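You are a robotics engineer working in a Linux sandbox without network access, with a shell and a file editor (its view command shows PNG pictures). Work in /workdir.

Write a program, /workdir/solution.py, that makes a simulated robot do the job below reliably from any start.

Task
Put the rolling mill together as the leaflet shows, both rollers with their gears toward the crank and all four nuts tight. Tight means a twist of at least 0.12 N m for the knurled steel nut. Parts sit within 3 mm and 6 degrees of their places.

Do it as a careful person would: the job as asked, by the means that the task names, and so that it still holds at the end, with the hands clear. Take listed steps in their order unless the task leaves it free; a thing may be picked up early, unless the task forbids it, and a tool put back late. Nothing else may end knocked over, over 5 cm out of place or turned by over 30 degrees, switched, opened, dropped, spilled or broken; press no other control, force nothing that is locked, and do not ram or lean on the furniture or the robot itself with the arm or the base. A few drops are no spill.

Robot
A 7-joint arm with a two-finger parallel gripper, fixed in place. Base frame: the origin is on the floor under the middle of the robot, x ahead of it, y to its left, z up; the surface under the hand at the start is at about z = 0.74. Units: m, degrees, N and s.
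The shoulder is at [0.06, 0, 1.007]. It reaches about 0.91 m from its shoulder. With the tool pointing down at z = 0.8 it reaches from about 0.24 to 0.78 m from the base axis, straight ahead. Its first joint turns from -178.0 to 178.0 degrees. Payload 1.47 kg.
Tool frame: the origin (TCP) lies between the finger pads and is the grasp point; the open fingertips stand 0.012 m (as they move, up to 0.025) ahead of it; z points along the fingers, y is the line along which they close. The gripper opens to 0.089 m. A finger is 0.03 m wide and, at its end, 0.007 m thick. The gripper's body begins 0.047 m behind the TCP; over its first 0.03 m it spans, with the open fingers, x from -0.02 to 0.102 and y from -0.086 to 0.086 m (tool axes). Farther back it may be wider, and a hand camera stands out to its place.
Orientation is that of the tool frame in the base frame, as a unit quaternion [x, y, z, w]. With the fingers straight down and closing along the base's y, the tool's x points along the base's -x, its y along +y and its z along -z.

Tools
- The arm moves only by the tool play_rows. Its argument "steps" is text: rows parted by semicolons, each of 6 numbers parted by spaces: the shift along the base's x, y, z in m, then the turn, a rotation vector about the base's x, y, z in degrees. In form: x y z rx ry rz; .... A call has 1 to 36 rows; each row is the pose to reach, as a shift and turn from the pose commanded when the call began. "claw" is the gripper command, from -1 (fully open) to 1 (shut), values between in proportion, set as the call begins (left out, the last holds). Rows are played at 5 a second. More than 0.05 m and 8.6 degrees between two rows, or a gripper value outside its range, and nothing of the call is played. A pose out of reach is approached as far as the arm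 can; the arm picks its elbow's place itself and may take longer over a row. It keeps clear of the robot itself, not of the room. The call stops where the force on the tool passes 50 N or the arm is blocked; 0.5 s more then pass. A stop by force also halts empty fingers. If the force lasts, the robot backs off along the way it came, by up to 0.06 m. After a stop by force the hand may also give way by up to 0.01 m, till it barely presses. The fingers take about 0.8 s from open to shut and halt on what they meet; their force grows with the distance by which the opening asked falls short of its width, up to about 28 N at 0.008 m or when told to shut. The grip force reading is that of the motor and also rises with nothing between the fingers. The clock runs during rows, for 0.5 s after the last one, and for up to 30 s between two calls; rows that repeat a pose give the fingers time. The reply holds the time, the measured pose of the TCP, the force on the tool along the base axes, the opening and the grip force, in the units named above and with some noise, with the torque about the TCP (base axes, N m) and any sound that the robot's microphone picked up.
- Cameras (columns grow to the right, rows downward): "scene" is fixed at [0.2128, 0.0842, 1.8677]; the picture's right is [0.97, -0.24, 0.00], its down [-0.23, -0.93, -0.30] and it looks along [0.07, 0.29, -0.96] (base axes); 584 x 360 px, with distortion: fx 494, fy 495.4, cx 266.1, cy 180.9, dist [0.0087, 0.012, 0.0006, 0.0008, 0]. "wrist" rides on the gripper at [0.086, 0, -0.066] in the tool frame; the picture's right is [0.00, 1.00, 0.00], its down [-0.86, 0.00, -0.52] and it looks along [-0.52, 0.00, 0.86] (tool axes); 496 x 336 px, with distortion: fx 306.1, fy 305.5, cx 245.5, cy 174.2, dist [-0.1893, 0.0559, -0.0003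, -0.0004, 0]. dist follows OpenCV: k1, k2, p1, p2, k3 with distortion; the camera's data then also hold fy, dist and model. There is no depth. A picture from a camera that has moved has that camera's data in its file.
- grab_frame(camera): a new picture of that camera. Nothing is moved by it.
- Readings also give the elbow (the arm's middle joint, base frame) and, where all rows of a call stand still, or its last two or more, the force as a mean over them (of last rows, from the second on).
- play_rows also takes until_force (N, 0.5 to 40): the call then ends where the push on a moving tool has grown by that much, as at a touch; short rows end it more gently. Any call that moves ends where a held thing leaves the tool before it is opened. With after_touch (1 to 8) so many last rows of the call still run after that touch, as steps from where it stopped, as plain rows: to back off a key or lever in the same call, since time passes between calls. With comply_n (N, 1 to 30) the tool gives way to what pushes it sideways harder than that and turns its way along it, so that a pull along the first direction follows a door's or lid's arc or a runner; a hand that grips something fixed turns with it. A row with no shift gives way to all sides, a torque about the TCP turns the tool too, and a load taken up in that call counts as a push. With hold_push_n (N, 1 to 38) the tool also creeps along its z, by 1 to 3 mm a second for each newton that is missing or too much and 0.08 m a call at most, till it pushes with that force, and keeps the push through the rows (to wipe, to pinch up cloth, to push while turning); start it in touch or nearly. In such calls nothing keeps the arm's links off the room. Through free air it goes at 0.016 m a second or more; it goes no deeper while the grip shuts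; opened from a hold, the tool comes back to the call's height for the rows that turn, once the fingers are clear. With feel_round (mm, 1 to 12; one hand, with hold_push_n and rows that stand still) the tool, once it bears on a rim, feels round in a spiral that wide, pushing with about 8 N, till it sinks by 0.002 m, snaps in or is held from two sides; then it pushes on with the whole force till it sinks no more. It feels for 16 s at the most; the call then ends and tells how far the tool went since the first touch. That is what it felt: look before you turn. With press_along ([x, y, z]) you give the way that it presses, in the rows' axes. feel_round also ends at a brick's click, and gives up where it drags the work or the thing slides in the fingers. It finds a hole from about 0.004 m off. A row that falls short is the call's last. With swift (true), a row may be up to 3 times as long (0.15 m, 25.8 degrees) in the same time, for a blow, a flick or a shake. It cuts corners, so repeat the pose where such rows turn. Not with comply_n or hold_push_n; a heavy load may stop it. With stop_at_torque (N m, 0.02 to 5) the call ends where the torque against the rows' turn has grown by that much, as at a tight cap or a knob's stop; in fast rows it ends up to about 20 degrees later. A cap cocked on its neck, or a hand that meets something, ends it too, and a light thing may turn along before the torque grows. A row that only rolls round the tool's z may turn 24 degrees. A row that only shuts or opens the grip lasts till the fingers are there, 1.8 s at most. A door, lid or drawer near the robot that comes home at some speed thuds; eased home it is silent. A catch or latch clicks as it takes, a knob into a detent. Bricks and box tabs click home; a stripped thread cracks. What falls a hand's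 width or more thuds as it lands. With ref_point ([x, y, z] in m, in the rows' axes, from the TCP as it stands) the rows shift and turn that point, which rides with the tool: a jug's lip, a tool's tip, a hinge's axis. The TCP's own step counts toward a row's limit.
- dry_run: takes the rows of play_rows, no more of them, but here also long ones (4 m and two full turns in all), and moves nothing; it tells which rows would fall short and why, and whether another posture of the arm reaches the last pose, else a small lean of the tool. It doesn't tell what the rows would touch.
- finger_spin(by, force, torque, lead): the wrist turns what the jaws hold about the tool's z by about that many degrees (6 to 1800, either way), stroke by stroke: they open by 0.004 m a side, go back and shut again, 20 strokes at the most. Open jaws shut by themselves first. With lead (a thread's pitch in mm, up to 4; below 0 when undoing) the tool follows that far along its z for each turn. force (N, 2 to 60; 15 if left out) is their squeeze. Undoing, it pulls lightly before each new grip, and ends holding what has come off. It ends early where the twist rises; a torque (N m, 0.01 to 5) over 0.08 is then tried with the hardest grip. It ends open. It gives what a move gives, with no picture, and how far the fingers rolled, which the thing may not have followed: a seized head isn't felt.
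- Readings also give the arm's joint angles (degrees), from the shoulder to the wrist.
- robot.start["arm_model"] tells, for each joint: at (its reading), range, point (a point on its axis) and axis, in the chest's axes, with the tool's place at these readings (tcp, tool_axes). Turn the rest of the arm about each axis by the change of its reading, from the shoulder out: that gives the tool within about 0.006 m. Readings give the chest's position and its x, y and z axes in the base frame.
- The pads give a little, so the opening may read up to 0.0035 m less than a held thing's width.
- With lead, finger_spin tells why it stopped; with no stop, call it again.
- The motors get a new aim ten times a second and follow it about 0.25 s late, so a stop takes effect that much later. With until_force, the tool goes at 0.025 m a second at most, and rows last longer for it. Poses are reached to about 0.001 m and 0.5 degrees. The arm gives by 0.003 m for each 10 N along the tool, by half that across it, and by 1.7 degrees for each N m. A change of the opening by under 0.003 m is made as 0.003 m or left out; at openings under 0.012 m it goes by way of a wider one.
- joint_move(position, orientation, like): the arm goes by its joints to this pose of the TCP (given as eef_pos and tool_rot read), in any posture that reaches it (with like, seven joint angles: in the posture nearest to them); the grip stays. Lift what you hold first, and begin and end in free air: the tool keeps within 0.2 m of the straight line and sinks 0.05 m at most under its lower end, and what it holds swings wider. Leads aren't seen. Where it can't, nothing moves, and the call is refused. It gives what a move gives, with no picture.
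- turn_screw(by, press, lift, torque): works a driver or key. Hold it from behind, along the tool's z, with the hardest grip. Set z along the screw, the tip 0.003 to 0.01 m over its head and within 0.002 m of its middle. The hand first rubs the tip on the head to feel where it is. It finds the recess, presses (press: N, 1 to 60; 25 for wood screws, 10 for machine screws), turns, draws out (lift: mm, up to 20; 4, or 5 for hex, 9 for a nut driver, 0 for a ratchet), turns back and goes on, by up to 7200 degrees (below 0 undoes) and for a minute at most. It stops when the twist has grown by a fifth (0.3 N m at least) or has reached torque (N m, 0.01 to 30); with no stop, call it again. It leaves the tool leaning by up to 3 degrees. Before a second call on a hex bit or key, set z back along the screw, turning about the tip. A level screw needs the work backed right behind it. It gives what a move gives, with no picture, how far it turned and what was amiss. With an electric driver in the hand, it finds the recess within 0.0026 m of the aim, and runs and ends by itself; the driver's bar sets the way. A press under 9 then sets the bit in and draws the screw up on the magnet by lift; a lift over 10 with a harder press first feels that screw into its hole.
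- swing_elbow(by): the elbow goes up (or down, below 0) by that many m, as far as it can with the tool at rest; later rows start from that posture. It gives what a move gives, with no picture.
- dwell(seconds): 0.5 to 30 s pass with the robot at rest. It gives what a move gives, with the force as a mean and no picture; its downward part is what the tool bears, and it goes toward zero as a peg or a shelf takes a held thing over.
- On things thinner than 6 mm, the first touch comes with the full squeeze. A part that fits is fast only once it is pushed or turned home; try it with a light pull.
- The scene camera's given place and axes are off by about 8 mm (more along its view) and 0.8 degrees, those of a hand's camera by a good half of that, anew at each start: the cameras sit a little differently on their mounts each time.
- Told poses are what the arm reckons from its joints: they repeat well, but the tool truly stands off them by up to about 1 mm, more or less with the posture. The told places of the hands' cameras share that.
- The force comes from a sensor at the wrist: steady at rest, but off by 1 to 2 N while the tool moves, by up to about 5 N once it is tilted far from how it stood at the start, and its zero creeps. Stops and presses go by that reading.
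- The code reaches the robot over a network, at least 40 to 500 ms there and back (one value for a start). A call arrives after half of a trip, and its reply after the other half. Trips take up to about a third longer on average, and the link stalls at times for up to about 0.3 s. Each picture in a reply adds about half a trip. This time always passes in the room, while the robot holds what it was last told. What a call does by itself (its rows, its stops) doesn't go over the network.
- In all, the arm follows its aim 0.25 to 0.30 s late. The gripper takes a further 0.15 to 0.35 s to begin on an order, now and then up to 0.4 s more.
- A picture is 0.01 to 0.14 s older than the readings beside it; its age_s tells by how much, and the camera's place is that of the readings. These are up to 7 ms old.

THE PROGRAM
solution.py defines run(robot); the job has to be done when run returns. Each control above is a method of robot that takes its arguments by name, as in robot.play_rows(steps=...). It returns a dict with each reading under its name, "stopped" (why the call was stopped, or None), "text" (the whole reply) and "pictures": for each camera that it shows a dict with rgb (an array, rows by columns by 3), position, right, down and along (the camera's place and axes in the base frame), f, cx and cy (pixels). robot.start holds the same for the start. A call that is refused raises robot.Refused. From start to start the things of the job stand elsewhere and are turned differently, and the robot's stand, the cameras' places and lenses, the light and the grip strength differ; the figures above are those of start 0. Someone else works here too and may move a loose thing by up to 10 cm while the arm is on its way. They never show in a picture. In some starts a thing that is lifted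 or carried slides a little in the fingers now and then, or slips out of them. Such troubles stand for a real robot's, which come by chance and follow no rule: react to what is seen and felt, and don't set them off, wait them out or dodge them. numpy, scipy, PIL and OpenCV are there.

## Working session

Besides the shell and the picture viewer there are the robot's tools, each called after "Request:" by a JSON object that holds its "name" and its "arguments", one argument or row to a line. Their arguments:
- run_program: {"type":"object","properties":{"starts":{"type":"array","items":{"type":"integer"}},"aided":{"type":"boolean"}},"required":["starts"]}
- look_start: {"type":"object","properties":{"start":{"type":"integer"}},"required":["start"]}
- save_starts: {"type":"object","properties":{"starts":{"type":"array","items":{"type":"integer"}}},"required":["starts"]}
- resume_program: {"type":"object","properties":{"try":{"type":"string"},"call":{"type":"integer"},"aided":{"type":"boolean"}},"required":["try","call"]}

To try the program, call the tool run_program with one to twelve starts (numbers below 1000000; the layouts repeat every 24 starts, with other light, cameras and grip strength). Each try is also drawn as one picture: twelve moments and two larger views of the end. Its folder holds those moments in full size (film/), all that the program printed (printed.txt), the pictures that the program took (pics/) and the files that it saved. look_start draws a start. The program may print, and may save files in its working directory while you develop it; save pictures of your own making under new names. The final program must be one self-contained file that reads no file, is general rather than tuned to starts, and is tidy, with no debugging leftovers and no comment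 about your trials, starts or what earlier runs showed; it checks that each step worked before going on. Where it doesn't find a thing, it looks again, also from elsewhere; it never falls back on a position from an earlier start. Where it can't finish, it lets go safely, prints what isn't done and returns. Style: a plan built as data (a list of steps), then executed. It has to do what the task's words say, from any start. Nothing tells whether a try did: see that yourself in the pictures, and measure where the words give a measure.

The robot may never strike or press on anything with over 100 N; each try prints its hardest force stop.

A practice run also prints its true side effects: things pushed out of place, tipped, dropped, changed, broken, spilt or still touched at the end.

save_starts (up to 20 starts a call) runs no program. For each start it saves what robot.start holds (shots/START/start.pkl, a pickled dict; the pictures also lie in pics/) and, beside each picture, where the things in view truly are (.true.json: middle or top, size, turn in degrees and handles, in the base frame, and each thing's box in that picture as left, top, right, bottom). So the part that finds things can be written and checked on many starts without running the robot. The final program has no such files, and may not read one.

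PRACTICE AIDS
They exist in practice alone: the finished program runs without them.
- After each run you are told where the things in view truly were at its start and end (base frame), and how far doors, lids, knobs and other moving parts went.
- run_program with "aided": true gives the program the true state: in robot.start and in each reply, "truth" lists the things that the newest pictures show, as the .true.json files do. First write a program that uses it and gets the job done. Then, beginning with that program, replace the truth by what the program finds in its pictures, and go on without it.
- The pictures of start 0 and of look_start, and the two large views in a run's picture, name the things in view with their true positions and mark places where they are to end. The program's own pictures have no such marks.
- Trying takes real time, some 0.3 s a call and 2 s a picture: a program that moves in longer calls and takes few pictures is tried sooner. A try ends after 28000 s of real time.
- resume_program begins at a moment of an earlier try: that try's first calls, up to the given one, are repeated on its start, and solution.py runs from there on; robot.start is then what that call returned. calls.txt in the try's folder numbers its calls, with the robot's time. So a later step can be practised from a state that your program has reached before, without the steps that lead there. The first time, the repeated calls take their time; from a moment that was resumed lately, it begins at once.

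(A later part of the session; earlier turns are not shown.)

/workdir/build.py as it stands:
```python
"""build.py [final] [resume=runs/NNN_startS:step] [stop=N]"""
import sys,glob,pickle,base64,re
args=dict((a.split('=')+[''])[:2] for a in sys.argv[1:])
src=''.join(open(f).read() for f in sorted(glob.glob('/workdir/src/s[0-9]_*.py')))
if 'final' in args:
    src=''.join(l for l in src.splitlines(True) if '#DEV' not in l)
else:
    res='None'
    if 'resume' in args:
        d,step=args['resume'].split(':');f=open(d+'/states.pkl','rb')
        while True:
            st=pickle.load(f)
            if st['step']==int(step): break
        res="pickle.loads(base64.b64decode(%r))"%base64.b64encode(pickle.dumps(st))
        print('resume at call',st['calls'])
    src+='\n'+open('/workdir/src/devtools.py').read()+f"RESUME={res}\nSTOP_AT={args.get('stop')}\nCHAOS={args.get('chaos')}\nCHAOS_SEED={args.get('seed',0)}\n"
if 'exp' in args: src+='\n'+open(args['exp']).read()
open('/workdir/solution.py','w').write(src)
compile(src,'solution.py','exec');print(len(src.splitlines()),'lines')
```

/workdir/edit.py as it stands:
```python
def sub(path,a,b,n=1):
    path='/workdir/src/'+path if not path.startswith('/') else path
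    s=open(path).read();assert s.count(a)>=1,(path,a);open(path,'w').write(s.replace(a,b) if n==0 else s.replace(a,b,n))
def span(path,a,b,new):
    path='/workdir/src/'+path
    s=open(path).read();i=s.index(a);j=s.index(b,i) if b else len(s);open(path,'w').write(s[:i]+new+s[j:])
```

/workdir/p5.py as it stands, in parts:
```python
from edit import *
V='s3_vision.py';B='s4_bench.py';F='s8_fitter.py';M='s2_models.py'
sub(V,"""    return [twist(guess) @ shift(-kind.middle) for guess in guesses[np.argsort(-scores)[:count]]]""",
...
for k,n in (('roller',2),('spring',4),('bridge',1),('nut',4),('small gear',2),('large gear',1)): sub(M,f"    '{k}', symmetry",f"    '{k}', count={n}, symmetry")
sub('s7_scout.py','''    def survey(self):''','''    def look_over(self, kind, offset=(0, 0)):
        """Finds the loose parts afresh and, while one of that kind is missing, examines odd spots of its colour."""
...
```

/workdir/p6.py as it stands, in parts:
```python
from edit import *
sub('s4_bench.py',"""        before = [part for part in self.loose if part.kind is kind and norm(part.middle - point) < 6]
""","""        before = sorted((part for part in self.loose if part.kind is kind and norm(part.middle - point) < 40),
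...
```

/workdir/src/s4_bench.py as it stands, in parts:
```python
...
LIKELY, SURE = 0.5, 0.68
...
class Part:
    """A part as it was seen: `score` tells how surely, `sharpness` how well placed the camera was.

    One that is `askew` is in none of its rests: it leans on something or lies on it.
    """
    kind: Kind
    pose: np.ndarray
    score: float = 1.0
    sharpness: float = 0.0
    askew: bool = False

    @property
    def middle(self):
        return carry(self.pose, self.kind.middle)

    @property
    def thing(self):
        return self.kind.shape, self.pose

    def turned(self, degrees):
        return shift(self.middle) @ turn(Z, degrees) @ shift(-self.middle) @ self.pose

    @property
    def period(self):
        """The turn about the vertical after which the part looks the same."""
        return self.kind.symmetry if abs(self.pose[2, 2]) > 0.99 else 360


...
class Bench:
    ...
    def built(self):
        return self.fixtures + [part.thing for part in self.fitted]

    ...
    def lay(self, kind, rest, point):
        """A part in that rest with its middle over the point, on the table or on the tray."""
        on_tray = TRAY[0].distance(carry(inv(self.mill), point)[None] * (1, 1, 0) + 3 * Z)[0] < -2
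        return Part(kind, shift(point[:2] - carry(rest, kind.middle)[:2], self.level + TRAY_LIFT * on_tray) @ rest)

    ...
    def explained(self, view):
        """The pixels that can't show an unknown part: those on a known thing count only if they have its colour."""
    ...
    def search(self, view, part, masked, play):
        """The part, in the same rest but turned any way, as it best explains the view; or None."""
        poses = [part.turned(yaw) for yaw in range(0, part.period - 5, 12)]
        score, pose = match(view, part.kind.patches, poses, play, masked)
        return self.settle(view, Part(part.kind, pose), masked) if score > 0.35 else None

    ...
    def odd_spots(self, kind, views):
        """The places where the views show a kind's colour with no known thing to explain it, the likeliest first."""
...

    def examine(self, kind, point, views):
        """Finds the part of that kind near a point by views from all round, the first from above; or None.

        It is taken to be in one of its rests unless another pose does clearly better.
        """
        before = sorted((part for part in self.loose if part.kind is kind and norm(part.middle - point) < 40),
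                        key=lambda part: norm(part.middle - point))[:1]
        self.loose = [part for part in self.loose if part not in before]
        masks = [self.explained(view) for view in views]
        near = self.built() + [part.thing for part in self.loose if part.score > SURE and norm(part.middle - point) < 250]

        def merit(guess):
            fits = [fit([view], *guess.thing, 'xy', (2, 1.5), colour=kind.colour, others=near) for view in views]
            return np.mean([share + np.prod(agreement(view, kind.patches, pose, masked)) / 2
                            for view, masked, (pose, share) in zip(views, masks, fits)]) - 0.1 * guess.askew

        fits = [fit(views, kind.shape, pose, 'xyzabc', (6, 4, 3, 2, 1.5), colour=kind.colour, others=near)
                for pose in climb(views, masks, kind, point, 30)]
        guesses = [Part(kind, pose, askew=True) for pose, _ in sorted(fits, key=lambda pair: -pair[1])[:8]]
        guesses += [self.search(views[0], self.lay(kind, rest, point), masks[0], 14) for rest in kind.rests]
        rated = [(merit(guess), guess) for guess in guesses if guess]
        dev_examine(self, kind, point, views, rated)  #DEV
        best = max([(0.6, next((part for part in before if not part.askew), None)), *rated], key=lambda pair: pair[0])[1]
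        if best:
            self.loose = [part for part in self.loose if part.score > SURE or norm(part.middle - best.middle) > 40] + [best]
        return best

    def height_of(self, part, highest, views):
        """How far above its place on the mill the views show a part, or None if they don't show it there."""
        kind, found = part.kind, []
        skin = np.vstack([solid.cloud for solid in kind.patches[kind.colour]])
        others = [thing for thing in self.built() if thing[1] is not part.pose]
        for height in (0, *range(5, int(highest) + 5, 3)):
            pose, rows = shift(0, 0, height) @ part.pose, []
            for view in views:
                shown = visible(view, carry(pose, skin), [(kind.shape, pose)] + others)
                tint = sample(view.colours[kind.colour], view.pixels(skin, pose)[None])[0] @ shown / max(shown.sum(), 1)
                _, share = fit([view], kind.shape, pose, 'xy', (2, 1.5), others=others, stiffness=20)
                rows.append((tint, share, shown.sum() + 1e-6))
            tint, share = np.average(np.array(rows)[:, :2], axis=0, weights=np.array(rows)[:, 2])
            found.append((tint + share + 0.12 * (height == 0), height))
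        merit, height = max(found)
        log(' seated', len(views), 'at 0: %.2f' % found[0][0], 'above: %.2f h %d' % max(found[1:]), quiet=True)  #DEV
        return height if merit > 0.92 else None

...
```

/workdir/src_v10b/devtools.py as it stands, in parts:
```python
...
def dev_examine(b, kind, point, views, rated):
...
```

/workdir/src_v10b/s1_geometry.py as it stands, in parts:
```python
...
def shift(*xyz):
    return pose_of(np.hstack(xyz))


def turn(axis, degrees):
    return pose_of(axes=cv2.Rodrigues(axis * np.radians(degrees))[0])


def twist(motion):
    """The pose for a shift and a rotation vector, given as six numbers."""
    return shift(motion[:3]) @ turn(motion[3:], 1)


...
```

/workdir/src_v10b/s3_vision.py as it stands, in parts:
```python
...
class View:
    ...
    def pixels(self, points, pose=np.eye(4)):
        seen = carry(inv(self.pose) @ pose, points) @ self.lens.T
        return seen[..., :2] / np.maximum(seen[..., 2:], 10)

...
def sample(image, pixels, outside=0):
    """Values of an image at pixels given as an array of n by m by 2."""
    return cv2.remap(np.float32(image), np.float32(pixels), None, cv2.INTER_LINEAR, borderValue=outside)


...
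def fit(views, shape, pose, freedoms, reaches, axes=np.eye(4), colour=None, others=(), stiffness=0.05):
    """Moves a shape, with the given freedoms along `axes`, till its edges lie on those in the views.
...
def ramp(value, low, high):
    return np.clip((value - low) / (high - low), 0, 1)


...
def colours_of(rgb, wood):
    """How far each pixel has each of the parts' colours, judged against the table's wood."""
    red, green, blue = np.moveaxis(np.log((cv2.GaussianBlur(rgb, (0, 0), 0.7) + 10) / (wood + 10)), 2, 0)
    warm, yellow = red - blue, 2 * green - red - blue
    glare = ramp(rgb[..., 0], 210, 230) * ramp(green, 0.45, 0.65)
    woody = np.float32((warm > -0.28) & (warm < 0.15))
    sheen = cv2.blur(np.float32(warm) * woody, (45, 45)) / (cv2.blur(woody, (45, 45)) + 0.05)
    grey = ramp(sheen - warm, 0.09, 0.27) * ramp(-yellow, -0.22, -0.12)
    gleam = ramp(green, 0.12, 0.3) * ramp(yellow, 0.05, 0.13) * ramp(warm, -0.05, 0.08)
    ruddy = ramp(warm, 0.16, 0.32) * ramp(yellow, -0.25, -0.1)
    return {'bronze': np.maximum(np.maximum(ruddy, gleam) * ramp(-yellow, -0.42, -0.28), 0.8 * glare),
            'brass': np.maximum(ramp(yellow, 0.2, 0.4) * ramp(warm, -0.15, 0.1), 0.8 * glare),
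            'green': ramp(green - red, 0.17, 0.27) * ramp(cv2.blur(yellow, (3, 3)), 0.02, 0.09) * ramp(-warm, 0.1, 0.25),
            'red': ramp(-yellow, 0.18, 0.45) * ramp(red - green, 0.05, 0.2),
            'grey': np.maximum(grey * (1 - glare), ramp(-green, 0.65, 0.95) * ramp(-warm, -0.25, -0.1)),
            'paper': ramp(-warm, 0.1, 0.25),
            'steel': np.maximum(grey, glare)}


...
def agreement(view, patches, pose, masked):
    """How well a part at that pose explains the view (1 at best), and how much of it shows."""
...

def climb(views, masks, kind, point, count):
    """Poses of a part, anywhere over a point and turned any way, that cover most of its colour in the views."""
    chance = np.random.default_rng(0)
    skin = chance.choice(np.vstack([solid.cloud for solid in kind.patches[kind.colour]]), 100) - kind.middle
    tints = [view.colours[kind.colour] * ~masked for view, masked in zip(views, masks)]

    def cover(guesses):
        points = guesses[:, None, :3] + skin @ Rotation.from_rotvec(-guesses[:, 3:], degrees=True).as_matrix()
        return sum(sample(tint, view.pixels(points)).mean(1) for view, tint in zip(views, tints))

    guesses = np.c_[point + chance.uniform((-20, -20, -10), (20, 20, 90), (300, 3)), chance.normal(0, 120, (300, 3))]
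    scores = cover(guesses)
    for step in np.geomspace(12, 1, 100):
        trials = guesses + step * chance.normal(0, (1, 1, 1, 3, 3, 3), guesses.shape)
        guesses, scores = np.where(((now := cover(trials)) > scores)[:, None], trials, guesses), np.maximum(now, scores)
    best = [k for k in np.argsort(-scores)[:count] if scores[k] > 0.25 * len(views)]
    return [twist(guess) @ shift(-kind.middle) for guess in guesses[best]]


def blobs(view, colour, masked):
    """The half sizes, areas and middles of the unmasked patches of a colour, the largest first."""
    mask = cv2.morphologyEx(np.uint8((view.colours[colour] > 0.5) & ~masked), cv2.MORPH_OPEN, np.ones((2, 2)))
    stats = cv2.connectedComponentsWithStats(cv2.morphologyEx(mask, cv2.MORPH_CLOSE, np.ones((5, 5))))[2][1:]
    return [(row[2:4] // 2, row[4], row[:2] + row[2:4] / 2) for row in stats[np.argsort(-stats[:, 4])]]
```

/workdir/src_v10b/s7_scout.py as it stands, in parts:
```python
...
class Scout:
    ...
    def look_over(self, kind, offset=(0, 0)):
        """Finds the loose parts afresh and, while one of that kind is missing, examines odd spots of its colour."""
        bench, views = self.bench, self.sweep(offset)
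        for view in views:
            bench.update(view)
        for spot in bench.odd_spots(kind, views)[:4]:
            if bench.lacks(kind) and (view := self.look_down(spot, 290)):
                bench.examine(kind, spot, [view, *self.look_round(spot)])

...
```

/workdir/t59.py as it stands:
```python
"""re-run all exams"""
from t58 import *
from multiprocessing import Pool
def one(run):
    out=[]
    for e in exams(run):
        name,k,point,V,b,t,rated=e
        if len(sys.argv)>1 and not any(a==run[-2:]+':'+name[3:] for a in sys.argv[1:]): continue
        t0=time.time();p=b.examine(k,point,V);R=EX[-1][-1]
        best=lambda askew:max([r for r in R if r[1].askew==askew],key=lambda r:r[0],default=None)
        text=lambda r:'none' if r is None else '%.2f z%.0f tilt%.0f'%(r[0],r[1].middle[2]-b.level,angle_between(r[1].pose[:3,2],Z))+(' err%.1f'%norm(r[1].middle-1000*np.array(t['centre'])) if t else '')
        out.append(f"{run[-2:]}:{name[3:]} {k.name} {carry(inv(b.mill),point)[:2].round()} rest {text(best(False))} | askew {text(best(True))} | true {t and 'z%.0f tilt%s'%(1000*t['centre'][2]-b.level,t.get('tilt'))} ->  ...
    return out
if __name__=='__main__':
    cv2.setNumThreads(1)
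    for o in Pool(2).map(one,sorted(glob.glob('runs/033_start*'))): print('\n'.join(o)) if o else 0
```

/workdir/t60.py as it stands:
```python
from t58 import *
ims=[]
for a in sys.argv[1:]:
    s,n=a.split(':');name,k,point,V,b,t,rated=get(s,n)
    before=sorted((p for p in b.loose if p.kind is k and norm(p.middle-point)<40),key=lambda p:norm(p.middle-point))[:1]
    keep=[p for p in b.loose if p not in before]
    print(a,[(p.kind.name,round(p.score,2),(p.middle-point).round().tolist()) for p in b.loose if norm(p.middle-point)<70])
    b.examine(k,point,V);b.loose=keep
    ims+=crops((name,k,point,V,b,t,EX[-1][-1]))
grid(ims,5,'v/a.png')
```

View /workdir/v/a.png

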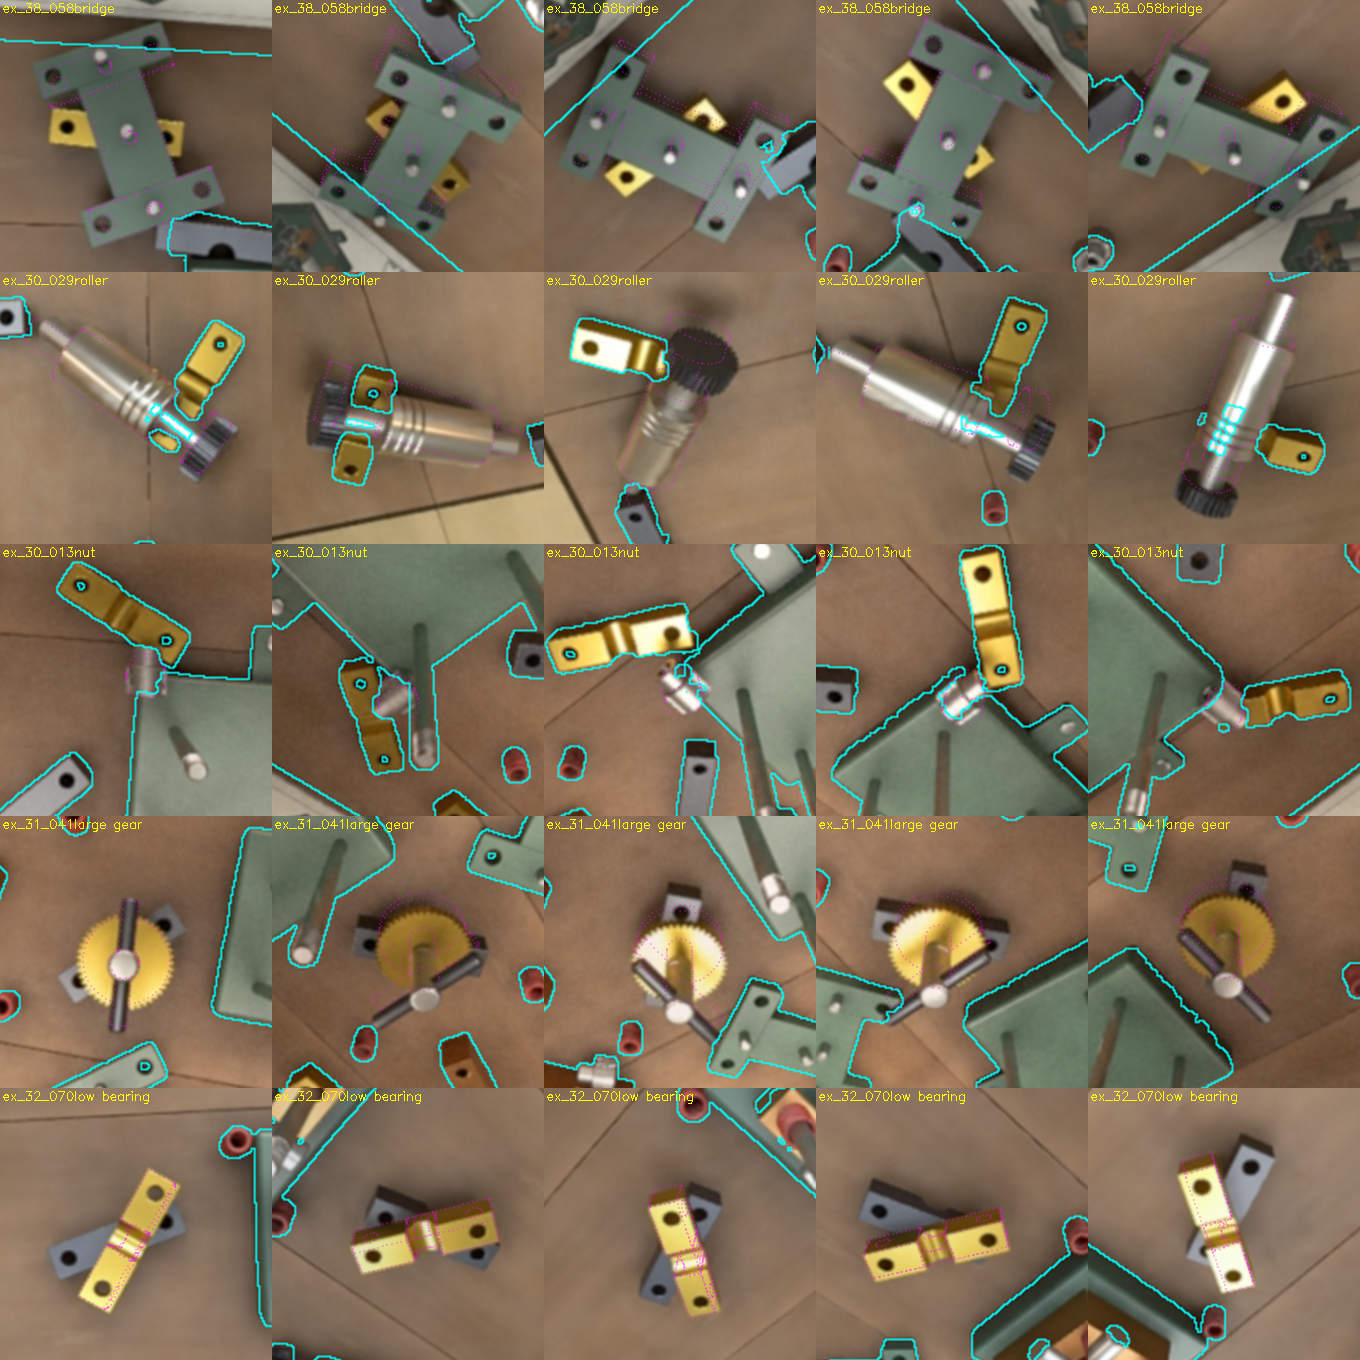

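```bash
cd /workdir && cat > p7.py <<'E'
from edit import *
span('s4_bench.py',"    def examine(self","    def height_of(",'''    def examine(self, kind, point, views):
        """Finds the part of that kind near a point by views from all round, the first from above; or None.

        It is taken to be in one of its rests unless another pose does clearly better.
        """
        before = sorted((part for part in self.loose if part.kind is kind and norm(part.middle - point) < 40),
                        key=lambda part: norm(part.middle - point))[:1]
        self.loose = [part for part in self.loose if part not in before]
        masks = [self.explained(view) for view in views]
        near = self.built() + [part.thing for part in self.loose if part.score > SURE]

        def merit(guess):
            fits = [fit([view], *guess.thing, 'xy', (2, 1.5), colour=kind.colour, others=near) for view in views]
            return np.mean([share + np.prod(agreement(view, kind.patches, pose, masked)) / 2
                            for view, masked, (pose, share) in zip(views, masks, fits)]) - 0.1 * guess.askew

        def best_from(seeds):
            fits = [fit(views, kind.shape, pose, 'xyzabc', (6, 4, 3, 2, 1.5), colour=kind.colour, others=near)
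                    for pose in seeds]
            return [Part(kind, pose, askew=True) for pose, _ in sorted(fits, key=lambda pair: -pair[1])[:4]]

        resting = [self.search(views[0], self.lay(kind, rest, point), masks[0], 14) for rest in kind.rests]
        rated = [(merit(guess), guess) for guess in resting if guess]
        if not any(value > 1 for value, _ in rated):
            sight = views[0].pose[:3, 3] - point
            raised = [shift(sight / sight[2] * height) @ guess.pose for _, guess in rated for height in (8, 16, 24, 34)]
            guesses = best_from(raised + climb(views, masks, kind, point, 20))
            guesses += best_from([guess.rolled(axis, angle) for guess in guesses[:2]
                                  for axis in (X, Y, Z) for angle in (90, 180, 270)])
            rated += [(merit(guess), guess) for guess in guesses]
        dev_examine(self, kind, point, views, rated)  #DEV
        rated.append((0.6, next((part for part in before if not part.askew), None)))
        if best := max(rated, key=lambda pair: pair[0])[1]:
            self.loose = [part for part in self.loose if part.score > SURE or norm(part.middle - best.middle) > 40]
            self.loose.append(best)
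        return best

''')
sub('s4_bench.py','''    @property
    def period(self):''','''    def rolled(self, axis, degrees):
        return self.pose @ shift(self.kind.middle) @ turn(axis, degrees) @ shift(-self.kind.middle)

    @property
    def period(self):''')
sub('s4_bench.py',"near = self.built() + [part.thing for part in self.loose if part.score > SURE]","near = self.built() + [part.thing for part in self.loose\n                               if part.score > SURE and norm(part.middle - point) < 150]")
span('s3_vision.py',"def climb(","def blobs(",'''def climb(views, masks, kind, point, count):
    """Poses of a part, anywhere over a point and turned any way, that cover most of its colours in the views."""
    chance, layers = np.random.default_rng(0), []
    for colour in filter(None, kind.patches):
        skin = chance.choice(np.vstack([solid.cloud for solid in kind.patches[colour]]), 80) - kind.middle
        layers += [(view, skin, view.colours[colour] * ~masked) for view, masked in zip(views, masks)]

    def cover(guesses):
        places, axes = guesses[:, None, :3], Rotation.from_rotvec(-guesses[:, 3:], degrees=True).as_matrix()
        return np.mean([sample(tint, view.pixels(places + skin @ axes)).mean(1) for view, skin, tint in layers], axis=0)

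    guesses = np.c_[point + chance.uniform((-20, -20, -10), (20, 20, 90), (300, 3)), chance.normal(0, 120, (300, 3))]
    scores = cover(guesses)
    for step in np.geomspace(12, 1, 100):
        trials = guesses + step * chance.normal(0, (1, 1, 1, 3, 3, 3), guesses.shape)
        now = cover(trials)
        guesses, scores = np.where((now > scores)[:, None], trials, guesses), np.maximum(now, scores)
    return [twist(guesses[k]) @ shift(-kind.middle) for k in np.argsort(-scores)[:count] if scores[k] > 0.25]


''')
E
python p7.py; export OMP_NUM_THREADS=1 OPENBLAS_NUM_THREADS=1 && time python t59.py
```

```text
multiprocessing.pool.RemoteTraceback: 
"""
Traceback (most recent call last):
  File "/workdir/t59.py", line 12, in one
    out.append(f"{run[-2:]}:{name[3:]} {k.name} {carry(inv(b.mill),point)[:2].round()} rest {text(best(False))} | askew {text(best(True))} | true {t and 'z%.0f tilt%s'%(1000*t['centre'][2]-b.level,t.get('tilt'))} -> {p and ('ASKEW' if p.askew else 'rest')} {time.time()-t0:.1f}s")
                                                                                                  ~~~~^^^^^^^
  File "/workdir/t59.py", line 10, in <lambda>
    best=lambda askew:max([r for r in R if r[1].askew==askew],key=lambda r:r[0],default=None)
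                                           ^^^^^^^^^^
AttributeError: 'NoneType' object has no attribute 'askew'
"""

The above exception was the direct cause of the following exception:

Traceback (most recent call last):
  File "/workdir/t59.py", line 16, in <module>
    for o in Pool(2).map(one,sorted(glob.glob('runs/033_start*'))): print('\n'.join(o)) if o else 0
             ~~~~~~~~~~~^^^^^^^^^^^^^^^^^^^^^^^^^^^^^^^^^^^^^^^^^^
AttributeError: 'NoneType' object has no attribute 'askew'

real	0m20.142s
user	0m23.338s
sys	0m0.399s
```

```bash
cd /workdir && sed -i 's/R=EX\[-1\]\[-1\]/R=EX[-1][-1][:-1]/' t59.py && sed -i 's/EX\[-1\]\[-1\])/EX[-1][-1][:-1])/' t60.py; export OMP_NUM_THREADS=1 OPENBLAS_NUM_THREADS=1 && time python t59.py
```

```text
72:03_015 tall bearing [-354. -201.] rest 1.34 z10 tilt90 err0.4 | askew none | true z10 tilt90 -> rest 0.8s
72:03_022 tall bearing [ 165. -140.] rest 1.38 z13 tilt0 err0.6 | askew none | true z13 tilt0 -> rest 0.9s
72:30_044 bearing cap [ -9. 160.] rest 1.18 z9 tilt180 err0.6 | askew none | true z9 tilt180 -> rest 1.0s
72:30_049 bearing cap [-10. 167.] rest 1.17 z9 tilt180 err0.5 | askew none | true z9 tilt180 -> rest 1.0s
72:32_062 nut [-102.  -44.] rest 1.09 z13 tilt180 err1.0 | askew none | true z13 tilt180 -> rest 0.6s
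72:33_072 low bearing [  97. -133.] rest 1.34 z10 tilt90 err0.5 | askew none | true z10 tilt90 -> rest 0.9s
72:34_080 large gear [-15. 141.] rest 0.74 z18 tilt113 err0.4 | askew 0.68 z17 tilt113 err0.7 | true z17 tilt114 -> rest 7.6s
73:30_022 spring [243. -80.] rest 1.26 z7 tilt90 err1.2 | askew none | true z8 tilt90 -> rest 0.4s
73:31_030 bearing cap [-47.  75.] rest 1.19 z10 tilt90 err1.3 | askew none | true z11 tilt90 -> rest 1.0s
73:36_042 nut [ 73. 145.] rest 1.12 z11 tilt90 | askew none | true None -> rest 0.6s
73:36_050 nut [ 30. 144.] rest 1.19 z13 tilt180 | askew none | true None -> rest 0.6s
73:38_058 bridge [-100.  138.] rest 0.47 z12 tilt0 err18.1 | askew 1.12 z28 tilt4 err1.7 | true z30 tilt4 -> ASKEW 12.8s
74:32_029 bearing cap [-417. -184.] rest none | askew none | true z10 tilt0 -> None 0.6s
74:32_034 bearing cap [-416.   11.] rest none | askew none | true z28 tilt0 -> None 0.6s
74:32_039 bearing cap [-205. -111.] rest 0.64 z9 tilt0 err19.4 | askew 1.08 z27 tilt1 err1.3 | true z28 tilt0 -> ASKEW 10.7s
74:32_044 bearing cap [-221. -150.] rest 0.87 z9 tilt0 err1.2 | askew 0.77 z9 tilt1 err1.0 | true z10 tilt0 -> rest 10.3s
74:33_052 small gear [-422.  -76.] rest 1.03 z14 tilt118 err0.5 | askew none | true z13 tilt126 -> rest 0.7s
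74:37_063 roller [-136.   14.] rest 0.46 z18 tilt90 err16.9 | askew 0.97 z33 tilt90 err0.9 | true z34 tilt90 -> ASKEW 9.8s
74:37_068 roller [-136.   14.] rest 0.42 z18 tilt90 err16.8 | askew 0.97 z33 tilt90 err1.0 | true z34 tilt90 -> ASKEW 9.9s
74:37_073 roller [-136.   14.] rest 0.41 z18 tilt90 err17.0 | askew 0.95 z33 tilt90 err1.0 | true z34 tilt90 -> ASKEW 9.7s
74:39_082 nut [-98. 109.] rest 1.08 z11 tilt90 err655.3 | askew none | true z12 tilt90 -> rest 0.6s
74:40_090 spring [-97. -32.] rest 0.80 z10 tilt0 err4.3 | askew 0.98 z12 tilt15 err1.6 | true z13 tilt164 -> ASKEW 6.7s
74:40_095 spring [-101.  -34.] rest 0.73 z10 tilt0 err4.3 | askew 0.93 z10 tilt179 err38.9 | true z13 tilt164 -> ASKEW 6.9s
74:40_101 spring [-101.  -34.] rest 0.72 z10 tilt0 err4.8 | askew 0.93 z11 tilt17 err1.9 | true z13 tilt164 -> ASKEW 6.6s
75:31_022 spring [306.  36.] rest 1.25 z15 tilt90 err1.0 | askew none | true z15 tilt90 -> rest 0.4s
75:33_030 bearing cap [-214.  109.] rest 0.64 z9 tilt0 err13.2 | askew 0.96 z9 tilt1 err1.0 | true z9 tilt0 -> ASKEW 9.7s
75:33_035 bearing cap [-215.   54.] rest 0.53 z9 tilt0 err20.2 | askew 0.94 z9 tilt0 err18.5 | true z27 tilt0 -> ASKEW 10.6s
75:33_040 bearing cap [-416. -180.] rest none | askew none | true z27 tilt0 -> None 0.7s
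75:33_045 bearing cap [-416.   13.] rest none | askew none | true z27 tilt0 -> None 0.8s
75:35_053 roller [ 135. -139.] rest 1.07 z18 tilt90 err1.1 | askew none | true z18 tilt90 -> rest 0.6s
75:36_061 low bearing [-215.   75.] rest 0.33 z8 tilt180 err36.7 | askew 1.21 z44 tilt0 err0.7 | true z44 tilt0 -> ASKEW 11.1s
75:36_066 low bearing [-216.   78.] rest 0.34 z8 tilt180 err36.6 | askew 1.21 z44 tilt0 err0.8 | true z44 tilt0 -> ASKEW 11.5s
75:37_076 small gear [-162.   35.] rest 1.11 z14 tilt118 err0.7 | askew none | true z13 tilt117 -> rest 1.0s
75:38_086 nut [-193.   60.] rest 0.96 z11 tilt90 | askew 0.86 z11 tilt91 | true None -> rest 8.0s
75:38_091 nut [-192.   60.] rest 0.93 z11 tilt90 | askew 0.83 z10 tilt90 | true None -> rest 8.0s
75:38_096 nut [-193.   60.] rest 0.95 z11 tilt90 | askew 0.83 z10 tilt90 | true None -> rest 7.8s
76:30_029 roller [-319. -102.] rest 0.36 z18 tilt90 err10.0 | askew 0.82 z27 tilt74 err1.0 | true z28 tilt74 -> ASKEW 10.4s
76:30_034 roller [-417. -177.] rest none | askew 0.56 z22 tilt68 err5.8 | true z28 tilt74 -> None 9.2s
76:30_039 roller [-332. -108.] rest 0.42 z18 tilt90 err9.8 | askew 0.80 z27 tilt74 err0.9 | true z28 tilt74 -> ASKEW 10.6s
76:30_044 roller [-318. -101.] rest 0.37 z18 tilt90 err9.9 | askew 0.82 z27 tilt74 err1.0 | true z28 tilt74 -> ASKEW 10.1s
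76:30_049 roller [-417. -178.] rest none | askew 0.43 z18 tilt64 err11.1 | true z28 tilt74 -> None 8.8s
76:30_054 roller [-416.    9.] rest none | askew 0.28 z22 tilt54 err22.2 | true z28 tilt74 -> None 6.4s
76:30_059 roller [-338. -112.] rest 0.37 z18 tilt90 err10.2 | askew 0.83 z27 tilt74 err0.8 | true z28 tilt74 -> ASKEW 10.3s
76:30_064 roller [-318. -102.] rest 0.35 z18 tilt90 err10.1 | askew 0.81 z27 tilt74 err1.0 | true z28 tilt74 -> ASKEW 11.0s
76:30_069 roller [-416. -177.] rest none | askew 0.30 z18 tilt78 err44.3 | true z28 tilt74 -> None 9.8s
76:30_074 roller [-332. -107.] rest 0.40 z18 tilt90 err9.8 | askew 0.79 z27 tilt74 err0.9 | true z28 tilt74 -> ASKEW 10.0s
76:30_079 roller [-319. -102.] rest 0.37 z18 tilt90 err10.1 | askew 0.84 z27 tilt74 err0.9 | true z28 tilt74 -> ASKEW 10.8s
76:30_084 roller [-416. -176.] rest none | askew 0.42 z13 tilt60 err15.3 | true z28 tilt74 -> None 9.9s
76:31_092 spring [-3. 49.] rest 0.10 z10 tilt0 err25.9 | askew 1.17 z35 tilt1 err0.8 | true z36 tilt0 -> ASKEW 6.3s
76:31_097 spring [-4. 53.] rest none | askew 1.05 z35 tilt1 err0.7 | true z36 tilt0 -> ASKEW 5.8s
76:32_106 bridge [-356. -113.] rest 0.44 z12 tilt0 err18.0 | askew 1.16 z29 tilt1 err1.1 | true z30 tilt1 -> ASKEW 14.4s
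77:30_008 nut [-416. -183.] rest none | askew none | true None -> None 0.6s
77:30_013 nut [-69.  58.] rest 0.42 z13 tilt0 | askew 0.93 z35 tilt88 | true None -> ASKEW 6.6s
77:30_016 nut [-417.   67.] rest none | askew none | true None -> None 0.4s
77:30_021 nut [-70.  58.] rest 0.37 z13 tilt180 | askew 0.88 z36 tilt90 | true None -> ASKEW 7.3s
77:30_028 nut [-70.  58.] rest none | askew none | true None -> None 0.7s
77:30_033 nut [-70.  58.] rest none | askew none | true None -> None 0.7s
77:31_041 large gear [-118.  -22.] rest 0.41 z26 tilt0 err19.0 | askew 0.83 z43 tilt0 err2.0 | true z45 tilt0 -> ASKEW 10.1s
77:31_046 large gear [-119.  -22.] rest 0.42 z26 tilt0 err19.0 | askew 0.82 z44 tilt1 err1.8 | true z45 tilt0 -> ASKEW 8.8s
77:31_051 large gear [-119.  -22.] rest 0.39 z26 tilt0 err19.1 | askew 0.78 z44 tilt0 err1.8 | true z45 tilt0 -> ASKEW 9.7s
77:32_059 roller [165.  -7.] rest 0.97 z18 tilt90 err0.6 | askew 0.96 z17 tilt90 err1.6 | true z18 tilt90 -> rest 7.3s
78:30_043 nut [-71. 106.] rest 1.15 z11 tilt90 | askew none | true None -> rest 0.6s
78:33_052 spring [52. 70.] rest 0.95 z10 tilt0 err1.1 | askew 0.88 z10 tilt178 err0.6 | true z10 tilt0 -> rest 5.9s
78:33_059 spring [52. 71.] rest 1.00 z10 tilt0 err1.2 | askew 0.90 z9 tilt2 err1.3 | true z10 tilt0 -> rest 5.9s
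78:33_066 spring [53. 71.] rest 0.95 z10 tilt0 err1.1 | askew 0.89 z10 tilt3 err0.9 | true z10 tilt0 -> rest 6.1s
79:03_013 tall bearing [-254.   80.] rest none | askew none | true z14 tilt0 -> None 0.9s
79:03_018 tall bearing [-223.  -14.] rest 1.38 z13 tilt0 err0.9 | askew none | true z14 tilt0 -> rest 1.2s
79:30_054 spring [-77.  58.] rest 1.35 z10 tilt0 err0.9 | askew none | true z11 tilt0 -> rest 0.5s
79:31_062 roller [-201.  145.] rest 0.88 z18 tilt90 err2.6 | askew 0.87 z17 tilt90 err1.9 | true z19 tilt90 -> rest 11.4s
79:32_070 low bearing [-138.   12.] rest 0.55 z8 tilt180 err18.8 | askew 1.26 z26 tilt0 err1.0 | true z27 tilt0 -> ASKEW 11.2s
79:32_075 low bearing [-138.   12.] rest 0.55 z8 tilt180 err18.8 | askew 1.26 z26 tilt0 err0.9 | true z27 tilt0 -> ASKEW 12.1s
79:32_080 low bearing [-138.   12.] rest 0.58 z8 tilt180 err18.8 | askew 1.27 z26 tilt0 err1.1 | true z27 tilt0 -> ASKEW 12.0s
79:33_088 large gear [-35.  90.] rest 0.96 z26 tilt0 err1.6 | askew 0.87 z25 tilt0 err1.8 | true z27 tilt0 -> rest 10.3s
real	3m54.509s
user	7m25.272s
sys	0m4.955s
```

```bash
cd /workdir && python t60.py 77:30_028 75:33_030 75:33_035 74:40_095; grep -n -A22 "DROP nut on mill" runs/033_start77/log.txt | cut -c1-170 | grep -v "pic \|travel" | head -40
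```

```text
77:30_028 []
75:33_030 [('bearing cap', np.float32(1.24), [-23.0, 1.0, -11.0]), ('nut', np.float64(0.59), [16.0, 3.0, -9.0])]
75:33_035 [('bearing cap', np.float32(1.24), [32.0, -0.0, -11.0]), ('low bearing', np.float32(1.11), [-62.0, 4.0, -12.0]), ('spring', np.float32(1.13), [-32.0, -51.0, -10.0])]
74:40_095 [('roller', np.float64(0.91), [2.0, 60.0, 6.0]), ('spring', np.float32(1.05), [-38.0, -9.0, -2.0])]
36:DROP nut on mill [-59.  63.]
57-   ex_30_008 nut [-416. -183.] rest none | askew none | true None
```

View /workdir/v/a.png

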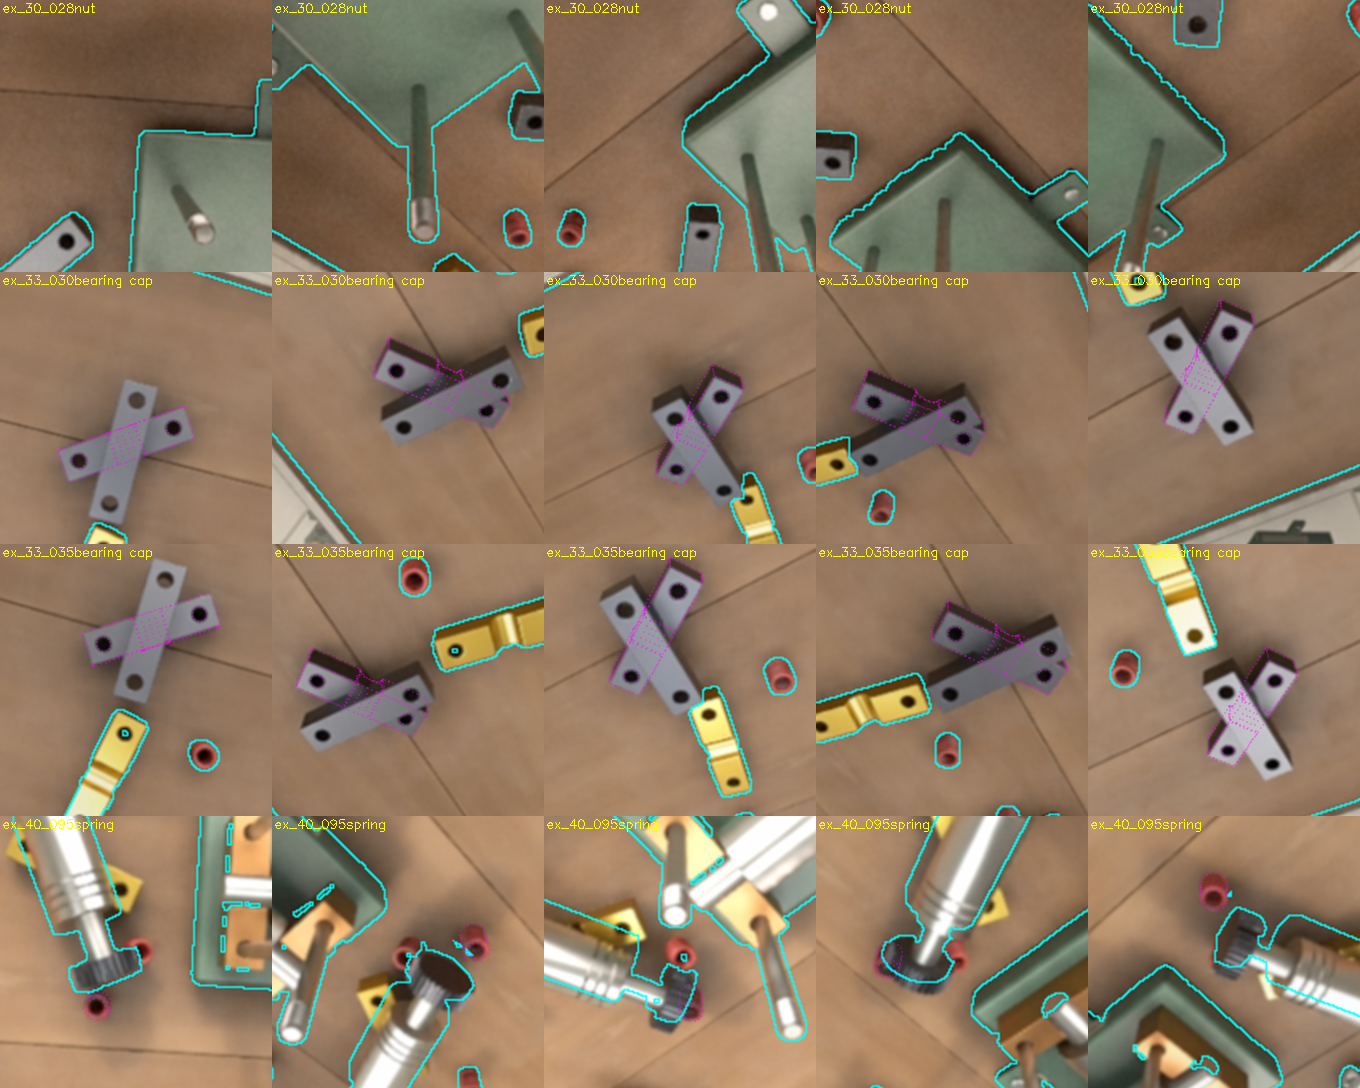

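```bash
cd /workdir && cat > p8.py <<'E'
from edit import *
sub('s4_bench.py','''        before = sorted((part for part in self.loose if part.kind is kind and norm(part.middle - point) < 40),
                        key=lambda part: norm(part.middle - point))[:1]
        self.loose = [part for part in self.loose if part not in before]
''','''        if alike := [part for part in self.loose if part.kind is kind and norm(part.middle - point) < 30]:
            self.loose.remove(min(alike, key=lambda part: norm(part.middle - point)))
''')
span('s4_bench.py',"        rated.append((0.6,","    def height_of(",'''        rated = [(value, guess) for value, guess in rated if value > 0.6 or not guess.askew and guess.score > LIKELY]
        if not rated:
            return None
        _, best = max(rated, key=lambda pair: pair[0])
        self.loose = [part for part in self.loose if part.score > SURE or norm(part.middle - best.middle) > 40] + [best]
        return best

''')
sub('s7_scout.py',"odd_spots(kind, views)[:4]","odd_spots(kind, views)[:6]")
sub('s3_vision.py',"""            'green': ramp(green - red, 0.17, 0.27) * ramp(cv2.blur(yellow, (3, 3)), 0.02, 0.09) * ramp(-warm, 0.1, 0.25),
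            'red': ramp(-yellow, 0.18, 0.45) * ramp(red - green, 0.05, 0.2),
            'grey': np.maximum(grey * (1 - glare), ramp(-green, 0.65, 0.95) * ramp(-warm, -0.25, -0.1)),
            'paper': ramp(-warm, 0.1, 0.25),
""","""            'green': ramp(green - red, 0.17, 0.27) * ramp(cv2.blur(yellow, (3, 3)), 0.02, 0.09) * cool,
            'red': ramp(-yellow, 0.18, 0.45) * ramp(red - green, 0.05, 0.2),
            'grey': np.maximum(grey * (1 - glare), ramp(-green, 0.65, 0.95) * ramp(-warm, -0.25, -0.1)),
            'paper': cool,
""")
sub('s3_vision.py',"""    return {'bronze'""","""    cool = ramp(-warm, 0.1, 0.25)
    return {'bronze'""")
E
python p8.py && python build.py final && python lint.py; awk 'length>120{print FILENAME": "FNR": "length}' solution.py; python t59.py 77:30_028 74:32_039 72:34_080 73:36_042
```

```text
1827 lines
unused in edges {'eye'}
unused in hides {'eye'}
unused in edges {'eye'}
undefined set()
72:34_080 large gear [-15. 141.] rest 0.74 z18 tilt113 err0.4 | askew 0.68 z17 tilt113 err0.7 | true z17 tilt114 -> rest 9.2s
73:36_042 nut [ 73. 145.] rest 1.12 z11 tilt90 | askew none | true None -> rest 0.6s
74:32_039 bearing cap [-205. -111.] rest 0.64 z9 tilt0 err19.4 | askew 1.08 z27 tilt1 err1.3 | true z28 tilt0 -> ASKEW 12.7s
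77:30_028 nut [-70.  58.] rest none | askew none | true None -> None 0.6s
```

```bash
cd /workdir && cp -r src src_v11 && python build.py
```

```text
1943 lines
```

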